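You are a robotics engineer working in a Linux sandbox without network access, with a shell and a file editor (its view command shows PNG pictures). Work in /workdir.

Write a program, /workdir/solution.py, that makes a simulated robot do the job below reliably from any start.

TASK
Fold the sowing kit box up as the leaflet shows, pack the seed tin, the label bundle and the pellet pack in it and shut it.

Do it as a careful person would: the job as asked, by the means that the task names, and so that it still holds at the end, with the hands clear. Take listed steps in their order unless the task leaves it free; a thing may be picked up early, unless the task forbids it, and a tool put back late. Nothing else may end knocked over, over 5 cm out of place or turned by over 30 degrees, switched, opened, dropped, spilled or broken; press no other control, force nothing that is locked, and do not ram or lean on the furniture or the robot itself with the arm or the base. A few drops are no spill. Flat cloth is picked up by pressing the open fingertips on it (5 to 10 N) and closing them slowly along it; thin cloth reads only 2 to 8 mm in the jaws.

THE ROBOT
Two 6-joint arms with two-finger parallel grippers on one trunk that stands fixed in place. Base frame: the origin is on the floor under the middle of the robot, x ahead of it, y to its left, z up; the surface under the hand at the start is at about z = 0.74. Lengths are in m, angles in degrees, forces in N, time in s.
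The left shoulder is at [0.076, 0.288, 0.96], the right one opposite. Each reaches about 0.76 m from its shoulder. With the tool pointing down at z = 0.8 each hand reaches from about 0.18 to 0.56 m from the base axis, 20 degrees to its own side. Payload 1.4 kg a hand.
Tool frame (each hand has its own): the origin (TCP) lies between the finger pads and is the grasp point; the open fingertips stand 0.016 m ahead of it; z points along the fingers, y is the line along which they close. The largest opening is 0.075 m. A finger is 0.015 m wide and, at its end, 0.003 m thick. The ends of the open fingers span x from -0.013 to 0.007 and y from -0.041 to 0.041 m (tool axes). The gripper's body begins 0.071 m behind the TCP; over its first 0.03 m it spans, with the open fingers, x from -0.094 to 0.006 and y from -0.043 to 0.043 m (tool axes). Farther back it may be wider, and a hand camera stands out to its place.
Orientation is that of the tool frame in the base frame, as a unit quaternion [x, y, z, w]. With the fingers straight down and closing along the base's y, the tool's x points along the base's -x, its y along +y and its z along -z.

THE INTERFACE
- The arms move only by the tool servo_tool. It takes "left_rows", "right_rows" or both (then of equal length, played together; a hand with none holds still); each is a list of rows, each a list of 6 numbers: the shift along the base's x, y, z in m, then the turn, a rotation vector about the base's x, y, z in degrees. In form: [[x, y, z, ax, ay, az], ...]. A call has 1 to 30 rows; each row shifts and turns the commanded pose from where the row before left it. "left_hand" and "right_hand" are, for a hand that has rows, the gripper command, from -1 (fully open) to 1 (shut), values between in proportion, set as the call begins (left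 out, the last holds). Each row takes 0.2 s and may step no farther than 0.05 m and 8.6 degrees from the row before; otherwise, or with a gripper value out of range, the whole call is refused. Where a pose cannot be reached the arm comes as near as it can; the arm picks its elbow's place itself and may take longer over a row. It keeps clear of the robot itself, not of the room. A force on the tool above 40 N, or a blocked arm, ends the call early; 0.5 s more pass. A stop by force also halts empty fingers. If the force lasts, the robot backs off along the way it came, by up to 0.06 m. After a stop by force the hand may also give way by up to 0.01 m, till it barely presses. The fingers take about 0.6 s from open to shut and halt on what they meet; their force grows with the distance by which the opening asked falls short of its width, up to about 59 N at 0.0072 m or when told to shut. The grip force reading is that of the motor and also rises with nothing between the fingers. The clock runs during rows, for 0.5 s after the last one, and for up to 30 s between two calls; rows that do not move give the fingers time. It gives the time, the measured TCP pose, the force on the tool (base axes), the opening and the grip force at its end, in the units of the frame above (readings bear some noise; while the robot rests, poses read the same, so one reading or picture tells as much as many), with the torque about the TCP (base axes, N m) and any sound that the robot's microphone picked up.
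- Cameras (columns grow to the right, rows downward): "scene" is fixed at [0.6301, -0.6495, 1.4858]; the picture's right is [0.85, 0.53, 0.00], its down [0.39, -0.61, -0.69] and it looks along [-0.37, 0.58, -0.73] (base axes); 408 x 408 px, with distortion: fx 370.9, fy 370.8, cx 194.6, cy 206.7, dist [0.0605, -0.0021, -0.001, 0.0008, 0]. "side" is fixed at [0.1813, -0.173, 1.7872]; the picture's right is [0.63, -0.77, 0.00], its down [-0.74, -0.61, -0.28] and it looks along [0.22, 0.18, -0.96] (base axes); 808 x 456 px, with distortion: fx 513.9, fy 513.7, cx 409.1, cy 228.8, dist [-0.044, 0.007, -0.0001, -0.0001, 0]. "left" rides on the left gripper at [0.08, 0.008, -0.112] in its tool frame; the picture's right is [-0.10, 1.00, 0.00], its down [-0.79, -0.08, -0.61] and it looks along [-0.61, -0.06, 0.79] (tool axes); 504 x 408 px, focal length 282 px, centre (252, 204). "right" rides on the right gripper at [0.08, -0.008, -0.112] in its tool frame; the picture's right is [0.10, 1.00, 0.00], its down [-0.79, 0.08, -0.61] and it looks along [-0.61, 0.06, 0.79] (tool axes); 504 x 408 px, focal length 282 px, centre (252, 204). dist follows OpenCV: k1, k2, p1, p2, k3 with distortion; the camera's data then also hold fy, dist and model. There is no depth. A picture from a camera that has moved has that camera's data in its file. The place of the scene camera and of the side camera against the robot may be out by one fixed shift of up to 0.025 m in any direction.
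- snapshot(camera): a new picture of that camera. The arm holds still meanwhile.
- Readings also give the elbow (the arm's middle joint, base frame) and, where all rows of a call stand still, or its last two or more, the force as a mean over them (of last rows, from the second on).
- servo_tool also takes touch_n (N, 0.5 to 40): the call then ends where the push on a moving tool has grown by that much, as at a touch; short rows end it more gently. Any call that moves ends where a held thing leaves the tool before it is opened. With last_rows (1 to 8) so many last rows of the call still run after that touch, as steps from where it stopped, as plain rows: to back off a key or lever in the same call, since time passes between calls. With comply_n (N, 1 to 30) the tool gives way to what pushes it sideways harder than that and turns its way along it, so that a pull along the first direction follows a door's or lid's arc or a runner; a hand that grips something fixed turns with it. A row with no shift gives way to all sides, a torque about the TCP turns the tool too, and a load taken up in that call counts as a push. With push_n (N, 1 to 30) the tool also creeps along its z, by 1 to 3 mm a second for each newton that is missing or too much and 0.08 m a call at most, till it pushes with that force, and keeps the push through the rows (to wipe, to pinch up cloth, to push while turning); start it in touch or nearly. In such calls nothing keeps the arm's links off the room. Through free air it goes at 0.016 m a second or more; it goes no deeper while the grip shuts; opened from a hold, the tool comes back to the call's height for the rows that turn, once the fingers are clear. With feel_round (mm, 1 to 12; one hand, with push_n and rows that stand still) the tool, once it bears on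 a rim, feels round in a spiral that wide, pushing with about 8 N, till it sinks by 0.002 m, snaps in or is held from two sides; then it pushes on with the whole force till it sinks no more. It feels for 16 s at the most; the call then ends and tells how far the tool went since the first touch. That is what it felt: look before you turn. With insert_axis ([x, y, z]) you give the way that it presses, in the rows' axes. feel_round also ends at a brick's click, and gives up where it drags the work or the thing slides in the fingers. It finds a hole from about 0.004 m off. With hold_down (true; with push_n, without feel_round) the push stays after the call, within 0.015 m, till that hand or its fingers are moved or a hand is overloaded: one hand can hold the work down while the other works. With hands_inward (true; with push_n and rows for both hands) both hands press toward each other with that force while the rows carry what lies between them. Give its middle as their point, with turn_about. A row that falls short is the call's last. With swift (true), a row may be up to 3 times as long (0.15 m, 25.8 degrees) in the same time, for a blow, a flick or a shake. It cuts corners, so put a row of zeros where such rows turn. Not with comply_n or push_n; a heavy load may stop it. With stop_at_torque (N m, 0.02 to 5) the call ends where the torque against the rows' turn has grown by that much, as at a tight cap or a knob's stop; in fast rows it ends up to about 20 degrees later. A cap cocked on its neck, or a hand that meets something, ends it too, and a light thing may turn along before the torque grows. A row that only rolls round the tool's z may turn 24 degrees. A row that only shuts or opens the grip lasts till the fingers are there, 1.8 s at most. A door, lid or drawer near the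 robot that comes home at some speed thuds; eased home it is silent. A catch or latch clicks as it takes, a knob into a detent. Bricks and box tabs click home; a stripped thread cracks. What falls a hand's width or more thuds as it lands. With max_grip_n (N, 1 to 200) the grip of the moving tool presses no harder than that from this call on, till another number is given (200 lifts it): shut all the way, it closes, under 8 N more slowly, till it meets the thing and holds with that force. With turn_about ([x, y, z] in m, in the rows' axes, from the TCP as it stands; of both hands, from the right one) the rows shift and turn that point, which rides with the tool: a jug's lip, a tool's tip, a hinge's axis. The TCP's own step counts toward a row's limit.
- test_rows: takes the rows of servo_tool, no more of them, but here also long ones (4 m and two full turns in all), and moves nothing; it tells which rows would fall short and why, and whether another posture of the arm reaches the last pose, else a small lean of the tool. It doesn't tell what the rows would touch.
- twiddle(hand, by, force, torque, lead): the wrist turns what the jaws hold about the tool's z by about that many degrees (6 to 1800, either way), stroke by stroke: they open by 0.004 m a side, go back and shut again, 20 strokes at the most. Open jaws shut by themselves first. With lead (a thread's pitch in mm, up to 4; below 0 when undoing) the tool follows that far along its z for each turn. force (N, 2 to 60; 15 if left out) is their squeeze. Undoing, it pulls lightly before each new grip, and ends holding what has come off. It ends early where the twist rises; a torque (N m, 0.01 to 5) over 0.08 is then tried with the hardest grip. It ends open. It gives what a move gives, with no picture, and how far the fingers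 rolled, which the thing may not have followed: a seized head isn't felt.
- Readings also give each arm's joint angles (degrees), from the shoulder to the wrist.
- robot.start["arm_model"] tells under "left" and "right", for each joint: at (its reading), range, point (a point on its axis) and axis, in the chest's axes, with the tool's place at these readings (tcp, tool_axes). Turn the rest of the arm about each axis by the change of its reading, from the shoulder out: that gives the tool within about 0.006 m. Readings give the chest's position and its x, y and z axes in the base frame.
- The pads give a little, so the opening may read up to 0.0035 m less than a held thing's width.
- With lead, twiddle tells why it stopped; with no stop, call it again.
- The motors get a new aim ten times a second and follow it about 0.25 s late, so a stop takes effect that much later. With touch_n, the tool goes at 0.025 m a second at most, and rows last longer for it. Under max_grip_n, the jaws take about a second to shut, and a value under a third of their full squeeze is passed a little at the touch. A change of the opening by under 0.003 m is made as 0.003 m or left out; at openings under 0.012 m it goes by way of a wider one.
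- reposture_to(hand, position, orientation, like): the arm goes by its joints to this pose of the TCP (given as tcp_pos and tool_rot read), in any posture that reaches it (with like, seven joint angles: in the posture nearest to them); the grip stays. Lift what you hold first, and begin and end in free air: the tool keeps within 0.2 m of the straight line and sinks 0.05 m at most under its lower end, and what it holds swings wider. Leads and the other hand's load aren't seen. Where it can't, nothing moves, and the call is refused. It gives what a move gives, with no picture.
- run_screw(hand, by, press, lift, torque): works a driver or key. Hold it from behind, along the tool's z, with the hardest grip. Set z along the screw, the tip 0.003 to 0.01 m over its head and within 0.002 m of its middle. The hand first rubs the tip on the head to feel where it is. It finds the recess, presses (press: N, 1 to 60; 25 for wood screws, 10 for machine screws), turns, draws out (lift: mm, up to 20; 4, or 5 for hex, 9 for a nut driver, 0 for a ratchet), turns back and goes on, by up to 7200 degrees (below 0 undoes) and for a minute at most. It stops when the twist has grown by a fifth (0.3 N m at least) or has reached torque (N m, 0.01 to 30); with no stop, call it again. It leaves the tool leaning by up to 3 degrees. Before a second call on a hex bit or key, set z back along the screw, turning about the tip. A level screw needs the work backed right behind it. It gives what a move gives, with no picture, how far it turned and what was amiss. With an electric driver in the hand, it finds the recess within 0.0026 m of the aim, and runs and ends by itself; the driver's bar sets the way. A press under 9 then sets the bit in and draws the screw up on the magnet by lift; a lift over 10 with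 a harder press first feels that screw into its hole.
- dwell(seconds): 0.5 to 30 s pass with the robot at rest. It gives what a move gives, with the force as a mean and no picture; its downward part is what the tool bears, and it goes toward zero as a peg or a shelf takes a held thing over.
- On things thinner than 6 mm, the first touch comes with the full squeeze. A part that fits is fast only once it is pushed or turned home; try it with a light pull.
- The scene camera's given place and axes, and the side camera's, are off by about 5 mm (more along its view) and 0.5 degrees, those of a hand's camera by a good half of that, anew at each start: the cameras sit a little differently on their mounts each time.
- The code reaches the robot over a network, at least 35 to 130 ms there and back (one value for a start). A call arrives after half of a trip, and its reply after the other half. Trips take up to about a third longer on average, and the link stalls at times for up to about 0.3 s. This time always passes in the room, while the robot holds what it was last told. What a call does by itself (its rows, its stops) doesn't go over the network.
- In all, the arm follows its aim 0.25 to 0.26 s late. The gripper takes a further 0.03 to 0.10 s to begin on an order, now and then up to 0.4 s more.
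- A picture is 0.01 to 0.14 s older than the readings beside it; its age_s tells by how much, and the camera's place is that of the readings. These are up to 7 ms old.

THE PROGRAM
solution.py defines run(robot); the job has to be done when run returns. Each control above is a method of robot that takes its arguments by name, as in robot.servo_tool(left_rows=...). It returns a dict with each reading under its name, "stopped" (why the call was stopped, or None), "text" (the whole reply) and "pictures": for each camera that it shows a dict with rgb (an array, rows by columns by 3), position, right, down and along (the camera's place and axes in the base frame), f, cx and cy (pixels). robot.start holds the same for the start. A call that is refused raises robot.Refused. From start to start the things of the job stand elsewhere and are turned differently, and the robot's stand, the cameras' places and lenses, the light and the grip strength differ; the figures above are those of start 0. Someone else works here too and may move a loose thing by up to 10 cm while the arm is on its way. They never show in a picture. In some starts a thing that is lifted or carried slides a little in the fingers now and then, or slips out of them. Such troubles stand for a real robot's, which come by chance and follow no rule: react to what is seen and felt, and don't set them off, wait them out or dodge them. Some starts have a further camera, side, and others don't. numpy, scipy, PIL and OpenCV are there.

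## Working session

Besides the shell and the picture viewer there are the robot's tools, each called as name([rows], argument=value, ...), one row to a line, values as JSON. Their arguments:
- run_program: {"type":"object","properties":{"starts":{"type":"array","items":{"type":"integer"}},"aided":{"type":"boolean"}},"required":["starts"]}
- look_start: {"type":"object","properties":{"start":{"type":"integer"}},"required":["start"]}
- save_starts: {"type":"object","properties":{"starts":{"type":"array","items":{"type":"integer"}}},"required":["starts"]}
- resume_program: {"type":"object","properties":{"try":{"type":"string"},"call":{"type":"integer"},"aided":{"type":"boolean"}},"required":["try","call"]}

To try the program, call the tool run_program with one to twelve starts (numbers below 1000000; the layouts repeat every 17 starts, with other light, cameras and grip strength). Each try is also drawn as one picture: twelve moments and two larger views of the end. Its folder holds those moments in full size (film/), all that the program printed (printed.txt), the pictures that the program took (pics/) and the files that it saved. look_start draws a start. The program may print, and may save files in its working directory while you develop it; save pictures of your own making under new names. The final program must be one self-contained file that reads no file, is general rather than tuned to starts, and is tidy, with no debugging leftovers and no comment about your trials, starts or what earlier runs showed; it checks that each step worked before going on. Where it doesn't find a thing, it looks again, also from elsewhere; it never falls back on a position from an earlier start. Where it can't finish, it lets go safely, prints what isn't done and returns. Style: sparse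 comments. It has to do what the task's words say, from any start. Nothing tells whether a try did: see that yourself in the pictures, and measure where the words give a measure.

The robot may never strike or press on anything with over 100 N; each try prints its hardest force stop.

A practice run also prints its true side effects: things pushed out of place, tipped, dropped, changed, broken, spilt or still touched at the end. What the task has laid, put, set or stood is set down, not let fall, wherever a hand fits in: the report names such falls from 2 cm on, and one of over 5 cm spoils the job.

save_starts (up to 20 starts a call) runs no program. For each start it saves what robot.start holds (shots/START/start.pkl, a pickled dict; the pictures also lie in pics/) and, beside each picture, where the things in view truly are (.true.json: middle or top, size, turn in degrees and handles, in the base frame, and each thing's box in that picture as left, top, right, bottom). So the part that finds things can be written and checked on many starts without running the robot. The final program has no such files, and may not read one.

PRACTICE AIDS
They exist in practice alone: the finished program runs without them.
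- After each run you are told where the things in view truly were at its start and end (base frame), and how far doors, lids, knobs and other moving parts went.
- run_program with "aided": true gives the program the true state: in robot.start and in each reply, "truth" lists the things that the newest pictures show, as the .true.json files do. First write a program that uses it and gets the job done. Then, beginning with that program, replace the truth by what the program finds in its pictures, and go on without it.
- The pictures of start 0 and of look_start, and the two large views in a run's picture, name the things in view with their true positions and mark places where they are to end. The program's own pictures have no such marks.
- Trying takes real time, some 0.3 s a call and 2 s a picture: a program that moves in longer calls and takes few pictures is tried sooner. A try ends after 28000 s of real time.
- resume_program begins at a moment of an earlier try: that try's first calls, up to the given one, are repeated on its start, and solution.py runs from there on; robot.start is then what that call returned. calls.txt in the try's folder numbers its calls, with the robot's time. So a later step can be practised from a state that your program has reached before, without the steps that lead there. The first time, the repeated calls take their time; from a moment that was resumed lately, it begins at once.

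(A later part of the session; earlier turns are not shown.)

```bash
cd /workdir; diff <(sed -n '/def lift_edge/,$p' /tmp/src_ctx14/f_two.py) <(sed -n '/def lift_edge/,$p' src/f_two.py); for s in 24 25 27 29 30 31 32 33 18 20 26 28; do grep -E "^(SURVEY|CALIB)" runs/085_start$s/out.txt | cut -c1-90 | tr '\n' '|'; grep "^locate" runs/085_start$s/out.txt; done; for s in 24 25 27 29 30 31 32 33 18 20 26 28; do echo -n "$s: "; grep -E "^lift .* (left|right) -?1|askew|closed|rolled|^LOOK" runs/085_start$s/out.txt | awk '/^lift/{printf "\n   %s",$0;f=1;next} /^LOOK/{f=0;next} f{printf " |%s",$0}' | sed 's/  */ /g; s/askew/a/g; s/\[[^]]*\]//' | cut -c1-190; echo; done
```

```text
29c29,30
<         axis, R = box.hinge(name)[1], box.axes @ astride(out, -2.6, lean, flip)
---
>         axis, level = box.hinge(name)[1], box.axes @ astride(out, -2.8, lean, flip)
>         R = level
42c43,50
<         arms.move(hand, at(np.r_[anchor()[:2], place[2]], 0, width, 19, 0.6), step=0.012)
---
>         place = np.r_[anchor()[:2], place[2]]
>         for _ in range(3):
>             arms.move(hand, at(place, 0, width, 19, 0.7), step=0.012)
>             askew = rotvec(arms.pose(hand)[1] @ level.T) @ axis
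>             say('  askew', round(askew, 1))
>             if abs(askew) < 0.6:
>                 break
>             R = rot(axis, -np.clip(askew, -2.5, 2.5)) @ R
48,49c56,57
<         say('  shut', round(held * 1e3, 1), round(arms.reading[hand + '_grip_force']))
<         place, roll = anchor(), (top + 3) * (held > span - 0.009)
---
>         say('  shut', round(held * 1e3, 1), round(arms.reading[hand + '_grip_force']), 'askew', round(rotvec(arms.pose(hand)[1] @ level.T) @ axis, 1))
>         place, roll = anchor(), (top + 3) * (held > span - 0.005)
SURVEY #22 t52 cpu5.8 box 414 300 26.8 err 1.0 0.3 -0.2  ed tin[0 -1] bundle[3 -2]0 t pack|CALIBRATE #158 t333 cpu1.4 box 384 -45 0.2 err -0.2 -0.1 0.1  ed tin[3 -1] bundle[3 -2]0 t|locate 0.91
SURVEY #22 t52 cpu5.9 box 363 360 161.6 err 50.4 117.8 -176.4  ed tin[5 -5] bundle[4 -7]-6|CALIBRATE #192 t410 cpu1.4 box 381 56 -184.4 err 8.6 123.9 178.8  ed tin[9 -4] bundle[11 -|locate 0.71
SURVEY #23 t56 cpu5.9 box 457 175 2.8 err 1.1 -0.2 0.6  ed tin[2 -1] bundle[4 1]0 t pack[2|CALIBRATE #103 t221 cpu1.4 box 419 -47 0.0 err 0.5 -1.0 0.2  ed tin[2 -1] bundle[4 1]0 t p|locate 1.03
SURVEY #22 t58 cpu5.7 box 370 251 -175.5 err -4.4 130.0 -177.4  ed tin[-0 3] bundle[-0 1]-|CALIBRATE #122 t256 cpu1.4 box 384 55 -182.3 err 5.7 129.8 179.9  ed tin[0 -1] bundle[8 0]|locate 0.97
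SURVEY #22 t54 cpu6.2 box 460 148 18.5 err 1.5 0.1 0.4  ed tin[1 -0] bundle[0 -1]-1 t pack|CALIBRATE #98 t208 cpu1.4 box 418 -46 -0.2 err 0.5 -0.6 -0.1  ed tin[8 -1] bundle[0 -1]-1 |locate 1.2
SURVEY #23 t59 cpu5.8 box 336 243 11.2 err 1.1 -1.2 0.2  ed tin[2 -0] bundle[2 2]-0 MISSIN|CALIBRATE #153 t334 cpu1.5 box 384 -46 0.4 err 0.9 -1.2 0.2  ed tin[4 3] bundle[-0 5]-1 t |locate 0.78
SURVEY #23 t55 cpu6.1 box 411 231 170.1 err 28.1 128.0 -176.7  ed tin[3 3] bundle[3 3]-2 t|CALIBRATE #152 t290 cpu1.4 box 384 59 174.9 err 10.6 129.8 178.9  ed tin[-1 0] bundle[-10 |locate 0.79
SURVEY #23 t56 cpu5.1 box 343 130 167.0 err 0.8 2.0 0.0  ed tin[2 1] bundle[1 -1]-1 t pack|CALIBRATE #129 t253 cpu1.5 box 377 65 178.7 err -0.9 1.3 -0.2  ed tin[3 -3] bundle[1 -3]0 |locate 0.97
SURVEY #22 t57 cpu6.3 box 384 114 42.9 err -0.7 -0.5 -0.1  ed tin[-1 1] bundle[-0 1]0 t pa|CALIBRATE #98 t226 cpu1.6 box 383 -44 -0.1 err -1.8 -1.8 -0.1  ed tin[-1 1] bundle[-0 1]0 |locate 0.99
SURVEY #22 t54 cpu6.3 box 355 341 168.6 err 30.4 122.1 -177.6  ed tin[0 -3] bundle[0 -4]1 |CALIBRATE #177 t379 cpu1.4 box 377 65 181.0 err 2.1 127.8 -176.8  ed tin[11 -2] bundle[1 -|locate 0.72
SURVEY #23 t57 cpu5.9 box 430 210 -14.5 err -0.3 -0.2 0.2  ed tin[0 0] bundle[1 1]-1 t pac|CALIBRATE #167 t340 cpu1.4 box 384 -48 0.5 err -0.0 -0.7 0.3  ed tin[4 -2] bundle[5 -1]0 t|locate 1.11
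SURVEY #23 t58 cpu6.0 box 498 135 13.1 err 2.1 1.6 0.1  ed tin[0 -0] bundle[3 -1]-0 t pack|CALIBRATE #126 t260 cpu1.5 box 415 -43 -0.4 err 1.1 0.5 -0.3  ed tin[0 -0] bundle[15 -1]0 |locate 1.3
24: 
 lift left side right 1 7 42  | a 0.9 | a 0.6 | a 0.6 | closed 44.2 4 asked 43.8 | shut 38.4 10 a -0.4 | rolled 33.6 10
 lift left side right 1 0 42  | a 0.7 | a 0.6 | closed 46.5 14 asked 43.8 | shut 46.2 13 a 0.0 | rolled 43.7 16
 lift right side right -1 -7 48  | a -0.4 | closed 44.6 6 asked 43.8 | shut 44.2 14 a -0.1 | rolled 43.5 11
 lift inner wall right -1 -7 48  | a 1.0 | a 0.8 | a 0.7 | closed 41.9 4 asked 41.3 | shut 33.1 5 a -0.9 | rolled 27.4 12
 lift inner wall right -1 -7 48  | a 1.0 | a 1.0 | a 0.3 | closed 42.6 7 asked 41.1 | shut 35.4 14 a -0.4 | rolled 32.4 13
 lift inner wall right -1 -7 48  | a 0.9 | a 0.8 | a 0.8 | closed 41.9 4 asked 41.3 | shut 33.6 7 a -0.7 | rolled 29.2 12
 lift inner wall right -1 0 48  | a 0.9 | a 0.8 | a 0.7 | closed 42.3 6 asked 41.2 | shut 36.3 10 a -0.5 | rolled 0.0 39
 lift inner wall right -1 -14 42  | a 1.1 | a 1.1 | a 0.4 | closed 43.2 10 asked 41.3 | shut 36.8 5 a -0.4 | rolled 0.0 0

25: 
 lift left side left -1 0 48  | a 0.9 | a -0.1 | closed 44.0 3 asked 43.8 | shut 27.4 0 a -0.8 | rolled 14.6 15
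 lift right side right 1 14 42  | a 2.0 | a 0.9 | a 0.3 | closed 45.4 1 asked 43.8 | shut 30.5 9 a -0.9 | rolled 21.3 13
 lift right side left 1 -14 48  | a 0.8 | a 0.3 | closed 44.8 7 asked 43.7 | shut 40.6 12 a -0.5 | rolled 0.0 0

27: 
 lift left side right 1 21 42  | a 0.1 | closed 45.0 4 asked 43.8 | shut 44.4 12 a -0.5 | rolled 43.8 9
 lift right side right 1 0 55  | a -0.0 | closed 45.9 6 asked 43.8 | shut 45.3 12 a 0.3 | rolled 24.0 0
 lift inner wall right -1 -7 48  | a 1.0 | a 0.8 | a 0.5 | closed 43.2 7 asked 41.3 | shut 39.6 11 a 0.0 | rolled 39.3 10
 lift left lid wing left 1 -7 42  | a 0.2 | closed 36.6 7 asked 35.7 | shut 36.3 13 a -0.5 | rolled 35.4 15
 lift right lid wing left -1 0 48  | a -0.2 | closed 38.1 11 asked 35.7 | shut 38.1 12 a 0.4 | rolled 35.4 10
 lift lid flap left 1 7 48  | a 0.7 | a 0.5 | closed 38.7 8 asked 37.5 | shut 38.4 14 a 0.2 | rolled 36.3 9

29: 
 lift left side left -1 0 48  | a 0.2 | closed 44.9 0 asked 43.8 | shut 29.2 10 a -0.7 | rolled 29.2 10
 lift right side left -1 -7 42  | a 0.5 | closed 44.2 2 asked 43.8 | shut 34.7 7 a -0.1 | rolled 31.6 9
 lift left side left 1 7 48  | a 0.3 | closed 44.2 0 asked 43.8 | shut 38.8 10 a 0.2 | rolled 0.0 0
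 lift inner wall left 1 7 48  | a 0.8 | a 0.6 | a 0.5 | closed 42.5 9 asked 41.3 | shut 41.5 13 a 0.0 | rolled 8.2 0
 lift right side right 1 7 42  | a 1.2 | a 0.8 | a 0.3 | closed 39.4 6 asked 38.2 | shut 29.6 9 a -0.5 | rolled 23.5 12
 lift right side left -1 -7 42  | a 0.7 | a 0.2 | closed 38.8 10 asked 37.5 | shut 38.8 10 a -0.3 | rolled 0.0 0

30: 
 lift left side right 1 14 42  | a 0.4 | closed 46.2 11 asked 43.8 | shut 46.2 11 a -0.1 | rolled 43.9 14
 lift right side right 1 0 55  | a 0.3 | closed 46.9 14 asked 43.8 | shut 46.9 14 a 0.4 | rolled 42.8 10
 lift inner wall right -1 -7 48  | a 1.1 | a 0.9 | a 0.2 | closed 42.2 4 asked 41.3 | shut 32.6 10 a -0.6 | rolled 26.2 10
 lift inner wall right -1 -14 48  | a 1.1 | a 0.8 | a 0.1 | closed 41.5 0 asked 41.3 | shut 31.3 8 a -0.9 | rolled 24.1 13
 lift inner wall right -1 -7 55  | a 1.1 | a 1.1 | a 0.2 | closed 43.2 4 asked 41.2 | shut 33.3 9 a -0.7 | rolled 26.5 9
 lift inner wall right -1 0 48  | a 1.0 | a 0.7 | a 0.3 | closed 43.2 5 asked 41.2 | shut 38.1 12 a -0.1 | rolled 38.1 10
 lift left lid wing left 1 -14 42  | a 0.3 | closed 38.4 14 asked 35.7 | shut 38.4 14 a -0.1 | rolled 36.4 11
 lift right lid wing left -1 0 48  | a -0.1 | closed 37.7 6 asked 35.7 | shut 37.4 15 a 0.2 | rolled 36.4 9
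 lift lid flap left 1 7 48  | a 0.7 | a 0.5 | closed 39.8 12 asked 37.5 | shut 39.8 11 a -0.1 | rolled 35.4 11

31: 
 lift left side right 1 7 42  | a 0.9 | a 0.7 | a 0.4 | closed 45.2 3 asked 43.8 | shut 40.6 10 a -0.2 | rolled 40.2 16
 lift right side right -1 -7 48  | a 0.1 | closed 45.6 8 asked 43.8 | shut 44.9 13 a 0.1 | rolled 43.3 13
 lift inner wall right -1 -7 48  | a 0.7 | a 0.6 | a 0.5
 lift inner wall right -1 -7 48  | a 0.9 | a 0.6 | a 0.5 | closed 41.7 9 asked 41.2 | shut 41.0 10 a -0.3 | rolled 40.6 9
 lift left lid wing left -1 0 48  | a 0.4 | closed 37.8 7 asked 35.7 | shut 37.4 15 a -0.0 | rolled 36.3 9
 lift right lid wing left 1 0 48  | a 0.0 | closed 36.7 7 asked 35.7 | shut 36.7 15 a -0.3 | rolled 35.5 10
 lift lid flap left 1 0 48  | a 0.6 | closed 40.6 14 asked 37.5 | shut 40.6 14 a 0.1 | rolled 36.3 11

32: 
 lift left side left -1 0 55  | a 0.4 | closed 45.6 0 asked 43.8 | shut 38.6 10 a -0.2 | rolled 38.6 10
 lift right side right 1 7 42  | a 0.9 | a 0.4 | closed 44.1 0 asked 43.8 | shut 41.6 14 a 1.0 | rolled 41.4 13
 lift right side right 1 14 42  | a 1.7 | a 0.4 | closed 44.1 2 asked 43.8 | shut 30.4 13 a -1.2 | rolled 29.8 10

33: 
 lift left side left 1 0 48  | a 0.3 | closed 45.4 8 asked 43.8 | shut 44.6 11 a 0.3 | rolled 43.6 12
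 lift right side left -1 0 42  | a 0.6 | a 0.6 | a 0.4 | closed 46.1 10 asked 43.8 | shut 44.6 9 a -0.3 | rolled 43.6 10
 lift inner wall left 1 7 48  | a 0.7 | a 0.8 | a 0.7 | closed 42.5 3 asked 41.3 | shut 39.6 9 a -0.3 | rolled 39.2 9
 lift left lid wing right -1 0 48  | a 0.5 | closed 38.2 12 asked 35.7 | shut 38.2 12 a 0.6 | rolled 35.3 10
 lift right lid wing right 1 0 48  | a 0.3 | closed 38.2 14 asked 35.7 | shut 38.2 14 a -0.2 | rolled 36.4 11
 lift lid flap right -1 0 48  | a 0.6 | closed 40.0 13 asked 37.5 | shut 40.0 12 a 0.5 | rolled 35.6 11

18: 
 lift left side left -1 -7 42  | a 1.1 | a 0.9 | a 0.3 | closed 46.4 4 asked 43.8 | shut 34.6 10 a -0.2 | rolled 26.9 9
 lift left side left -1 -14 42  | a 1.4 | a 1.0 | a 0.4 | closed 43.5 1 asked 43.6 | shut 29.1 9 a -0.8 | rolled 23.4 10
 lift left side left -1 -7 42  | a 1.1 | a 0.8 | a 0.1 | closed 44.2 2 asked 43.7 | shut 32.3 9 a -0.4 | rolled 25.9 11

20: 
 lift left side left 1 0 48  | a 0.3 | closed 44.8 0 asked 43.8 | shut 39.5 11 a -0.1 | rolled 0.0 1
 lift right side left -1 0 42  | a 0.4 | closed 45.5 0 asked 43.8 | shut 29.0 1 a -1.8 | rolled 20.6 12
 lift right side left -1 -7 42  | a 0.7 | a 0.2 | closed 44.8 1 asked 43.8 | shut 30.4 1 a -1.5 | rolled 28.0 11
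 lift right side left -1 -7 42  | a 0.8 | a 0.3 | closed 43.7 3 asked 43.7 | shut 25.5 3 a -1.7 | rolled 18.5 13
 lift inner wall left 1 0 48  | a 1.0 | a 1.0 | a 0.6 | closed 42.3 4 asked 41.3 | shut 35.7 9 a -0.4 | rolled 28.3 13
 lift inner wall left 1 7 48  | a 1.1 | a 1.0 | a 0.7 | closed 42.3 7 asked 41.2 | shut 33.6 9 a -0.4 | rolled 29.4 12
 lift inner wall left 1 7 48  | a 1.1 | a 1.0 | a 0.5 | closed 42.7 4 asked 41.3 | shut 37.1 11 a -0.2 | rolled 35.3 10

26: 
 lift left side right 1 7 42  | a 0.9 | a 0.8 | a 0.0 | closed 44.6 2 asked 43.8 | shut 35.5 8 a -0.6 | rolled 31.0 11
 lift left side right 1 0 42  | a 0.9 | a 0.7 | a 0.3 | closed 43.9 2 asked 43.8 | shut 38.6 9 a -0.5 | rolled 33.6 13
 lift left side right 1 7 42  | a 1.0 | a 0.9 | a 0.1 | closed 43.7 4 asked 43.8 | shut 32.9 11 a -0.6 | rolled 30.7 9
 lift left side right 1 7 42  | a 1.1 | a 0.8 | a 0.5 | closed 43.7 4 asked 43.8 | shut 36.5 8 a -0.5 | rolled 30.7 12

28: 
 lift left side right 1 14 42  | a 0.6 | a -0.0 | closed 45.9 12 asked 43.8 | shut 45.7 12 a -0.4 | rolled 43.6 10
 lift right side right 1 0 55  | a 0.0 | closed 45.7 10 asked 43.8 | shut 45.7 10 a 0.3 | rolled 43.2 10
 lift inner wall right -1 0 48  | a 0.7 | a 0.7 | a 0.7 | closed 43.4 10 asked 41.3 | shut 40.3 11 a -0.3 | rolled 40.1 9
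 lift left lid wing left 1 -7 42  | a 0.9 | a -0.4 | closed 37.1 8 asked 35.7 | shut 34.7 11 a -0.9 | rolled 34.6 10
 lift right lid wing left 1 0 48  | a -0.8 | a -0.1 | closed 38.0 12 asked 35.7 | shut 37.6 10 a 0.1 | rolled 36.0 8
 lift lid flap left 1 0 48  | a 0.4 | closed 39.8 11 asked 37.5 | shut 39.8 11 a 0.2 | rolled 36.4 12
```

```bash
cd /workdir && wc -l src/*.py && cat src/i_look.py
```

```text
   180 src/a_kin.py
   185 src/b_box.py
   135 src/c_arms.py
   435 src/d_eyes.py
   128 src/e_job.py
   428 src/f_two.py
   209 src/g_lid.py
   191 src/h_items.py
    97 src/i_look.py
   144 src/j_main.py
  2132 total

    def view(self, hand, target, azimuth, elevation, distance, heading=0, width=0):
        """Takes a picture of a place from about this direction."""
        swing, rise, share, spin = grid((0, -15, 15, -30, 30), (0, -8, 8, 16), (1, 0.9, 0.8, 0.7), range(-45, 46, 15))
        frame = leaning(azimuth + swing, 90 - elevation - rise, heading + spin)
        R = frame @ rot(EY, 21)
        q, margin = ik(hand, target - frame[..., 2] * (distance * share)[:, None] - R @ self.eyes.mounts[hand][0], R)
        cost = 0.15 * np.abs(swing) + 0.4 * np.abs(rise) + 40 * (1 - share) + 0.1 * np.abs(spin)
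        keywords = dict(width=WIDE, slabs=self.box.slabs(), tip=-0.1)
        q = self.choose([(c, hand, a[None], m + 8 * (m > 6), keywords, a) for c, a, m in zip(cost, q, margin)], 'a viewpoint')
        self.travel(hand, q, width, rest=2)
        return self.eyes.take(hand)

    def note_items(self, views, names=SIZES, leeway=0.0):
        """Notes where things are seen, unless that is about where they were, and forgets those in whose place bare table shows."""

        def allowed(place):
            return self.on_table(place) > -0.04 and self.leaflet.gap(np.r_[place, 0][None]) > 0

        for name in names:
            seen = self.eyes.spot(views, name, self.box, allowed)
            if seen:
                if name not in self.items or np.linalg.norm(seen.place - self.items[name].place) >= leeway:
                    self.items[name] = seen
            elif name in self.items and not self.packed(name):
                top = self.items[name].points()[16:]
                if any(sample(v.bare.astype('f4'), v.project((top + top.mean(0)) / 2)).mean() > 0.8 for v in views):
                    del self.items[name]

    def survey(self):
        """Finds the blank, the errors of arms and cameras, the table, the leaflet and the things."""
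        eyes, views = self.eyes, []
        for hand in HANDS:
            self.park(OTHER[hand])
            y = 0.04 + 0.2 * SIDE[hand]
            first = View(hand, self.arms.robot.start['pictures'][hand], eyes.mounts[hand], WIDE, np.zeros(2, 'f4'))
            views += [self.view(hand, vec(0.44, y, TABLE), 180, 65, 0.45, 0, WIDE), self.view(hand, vec(0.56, y, TABLE), 180, 55, 0.52, 0, WIDE)]
            eyes.sight_fingers(views[-2:] + [first])
            views += [self.view(hand, vec(0.4, y + d, TABLE), 180, 82, 0.4, heading) for d, heading in ((0.08, 80), (-0.08, -80))]
        for view in views:
            eyes.place(view)
        self.box, score = eyes.locate(views[::4] + views[2::4], self.box, (0.16, 0.3), 180, 0.02)
        say('locate', round(score, 2))
        self.park('left')
        views.append(self.view('right', self.box.world(vec(0, 0.02, 0)), -110, 55, 0.42, 45))
        self.box = eyes.calibrate(views[:4] + views[:3:-1], self.box)
        self.table = find_table(views, self.box)
        self.leaflet = find_leaflet(views) or self.leaflet
        self.note_items(views)
        self.home = self.homes()[0]

    def homes(self):
        """Poses in which both hands get at all of the box, and no flap ends just at the table's edge."""
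        yaw, y = (0, -0.04) if abs(self.box.yaw) < 90 else (180, 0.06)
        xs = np.arange(0.1, 0.45, 0.002)
        near = xs[np.argmax(self.on_table(np.c_[xs, 0 * xs + y]) > 0)]
        x = max(near + 0.154, 0.385) if near < 0.264 else max(near + 0.1, 0.372)
        return [Box(x + dx, y + dy, yaw + turn) for dx, dy, turn in ((0, 0, 0), (0, 0.03, 0), (-0.012, -0.02, 0), (0, 0, 10), (0, 0, -10))]

    def calibrate(self):
        """Refines the errors of arms and cameras where the work is done."""
        views = []
        for hand in HANDS:
            self.park(OTHER[hand])
            middle = self.box.world(vec(0, 0.06, 0)) + 0.08 * SIDE[hand] * EY
            for azimuth, elevation, distance, heading in ((180, 70, 0.38, 0), (100, 55, 0.3, -70), (-110, 65, 0.3, 70), (150, 80, 0.27, 0)):
                views.append(self.view(hand, middle, SIDE[hand] * azimuth, elevation, distance, SIDE[hand] * heading))
        self.box, self.calibrated = self.eyes.calibrate(views, self.box), True

    def look(self, changed=(), loose=()):
        """Finds the box, these creases and the things anew."""
        self.let_go()
        self.taken = None
        names = list(changed) + list(loose) or list(PANELS)
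        corners = np.vstack([self.box.corners(n) for c in names for n in family(c)])
        target = (corners.min(0) + corners.max(0)) / 2
        views = []
        for hand in sorted(HANDS, key=lambda h: self.arms.pose(h)[0][2]):
            views.append(self.view(hand, target, 125 * SIDE[hand], 52, 0.4))
        self.relocate(self.eyes.track(views, self.box, list(changed), list(loose)))
        if self.box.angles['front wall'] > 80:
            self.box = self.box.bent(ROLLED)
        else:
            self.arms.clicks = 0
        wall, lid = self.box.angles['back wall'], self.box.angles['lid']
        if wall > SPRUNG_BACK and wall + lid < 150:
            self.box = self.box.but(back_wall=SPRUNG_BACK, lid=wall + lid - SPRUNG_BACK)
        self.note_items(views, leeway=0.024)

    def search(self, name):
        """Looks all over the table for a thing."""
        for hand, x, y, heading in (('right', 0.5, -0.2, 0), ('right', 0.4, -0.25, 80), ('right', 0.62, -0.15, -40), ('right', 0.35, -0.1, -80),
                                    ('left', 0.45, 0.2, 0), ('left', 0.4, 0.35, 80), ('left', 0.55, 0.05, -60)):
            self.park(OTHER[hand])
            self.note_items([self.view(hand, vec(x, y, TABLE), 180, 90 - 70 * (x - 0.2), 0.45, heading)])
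            if name in self.items:
                return
```

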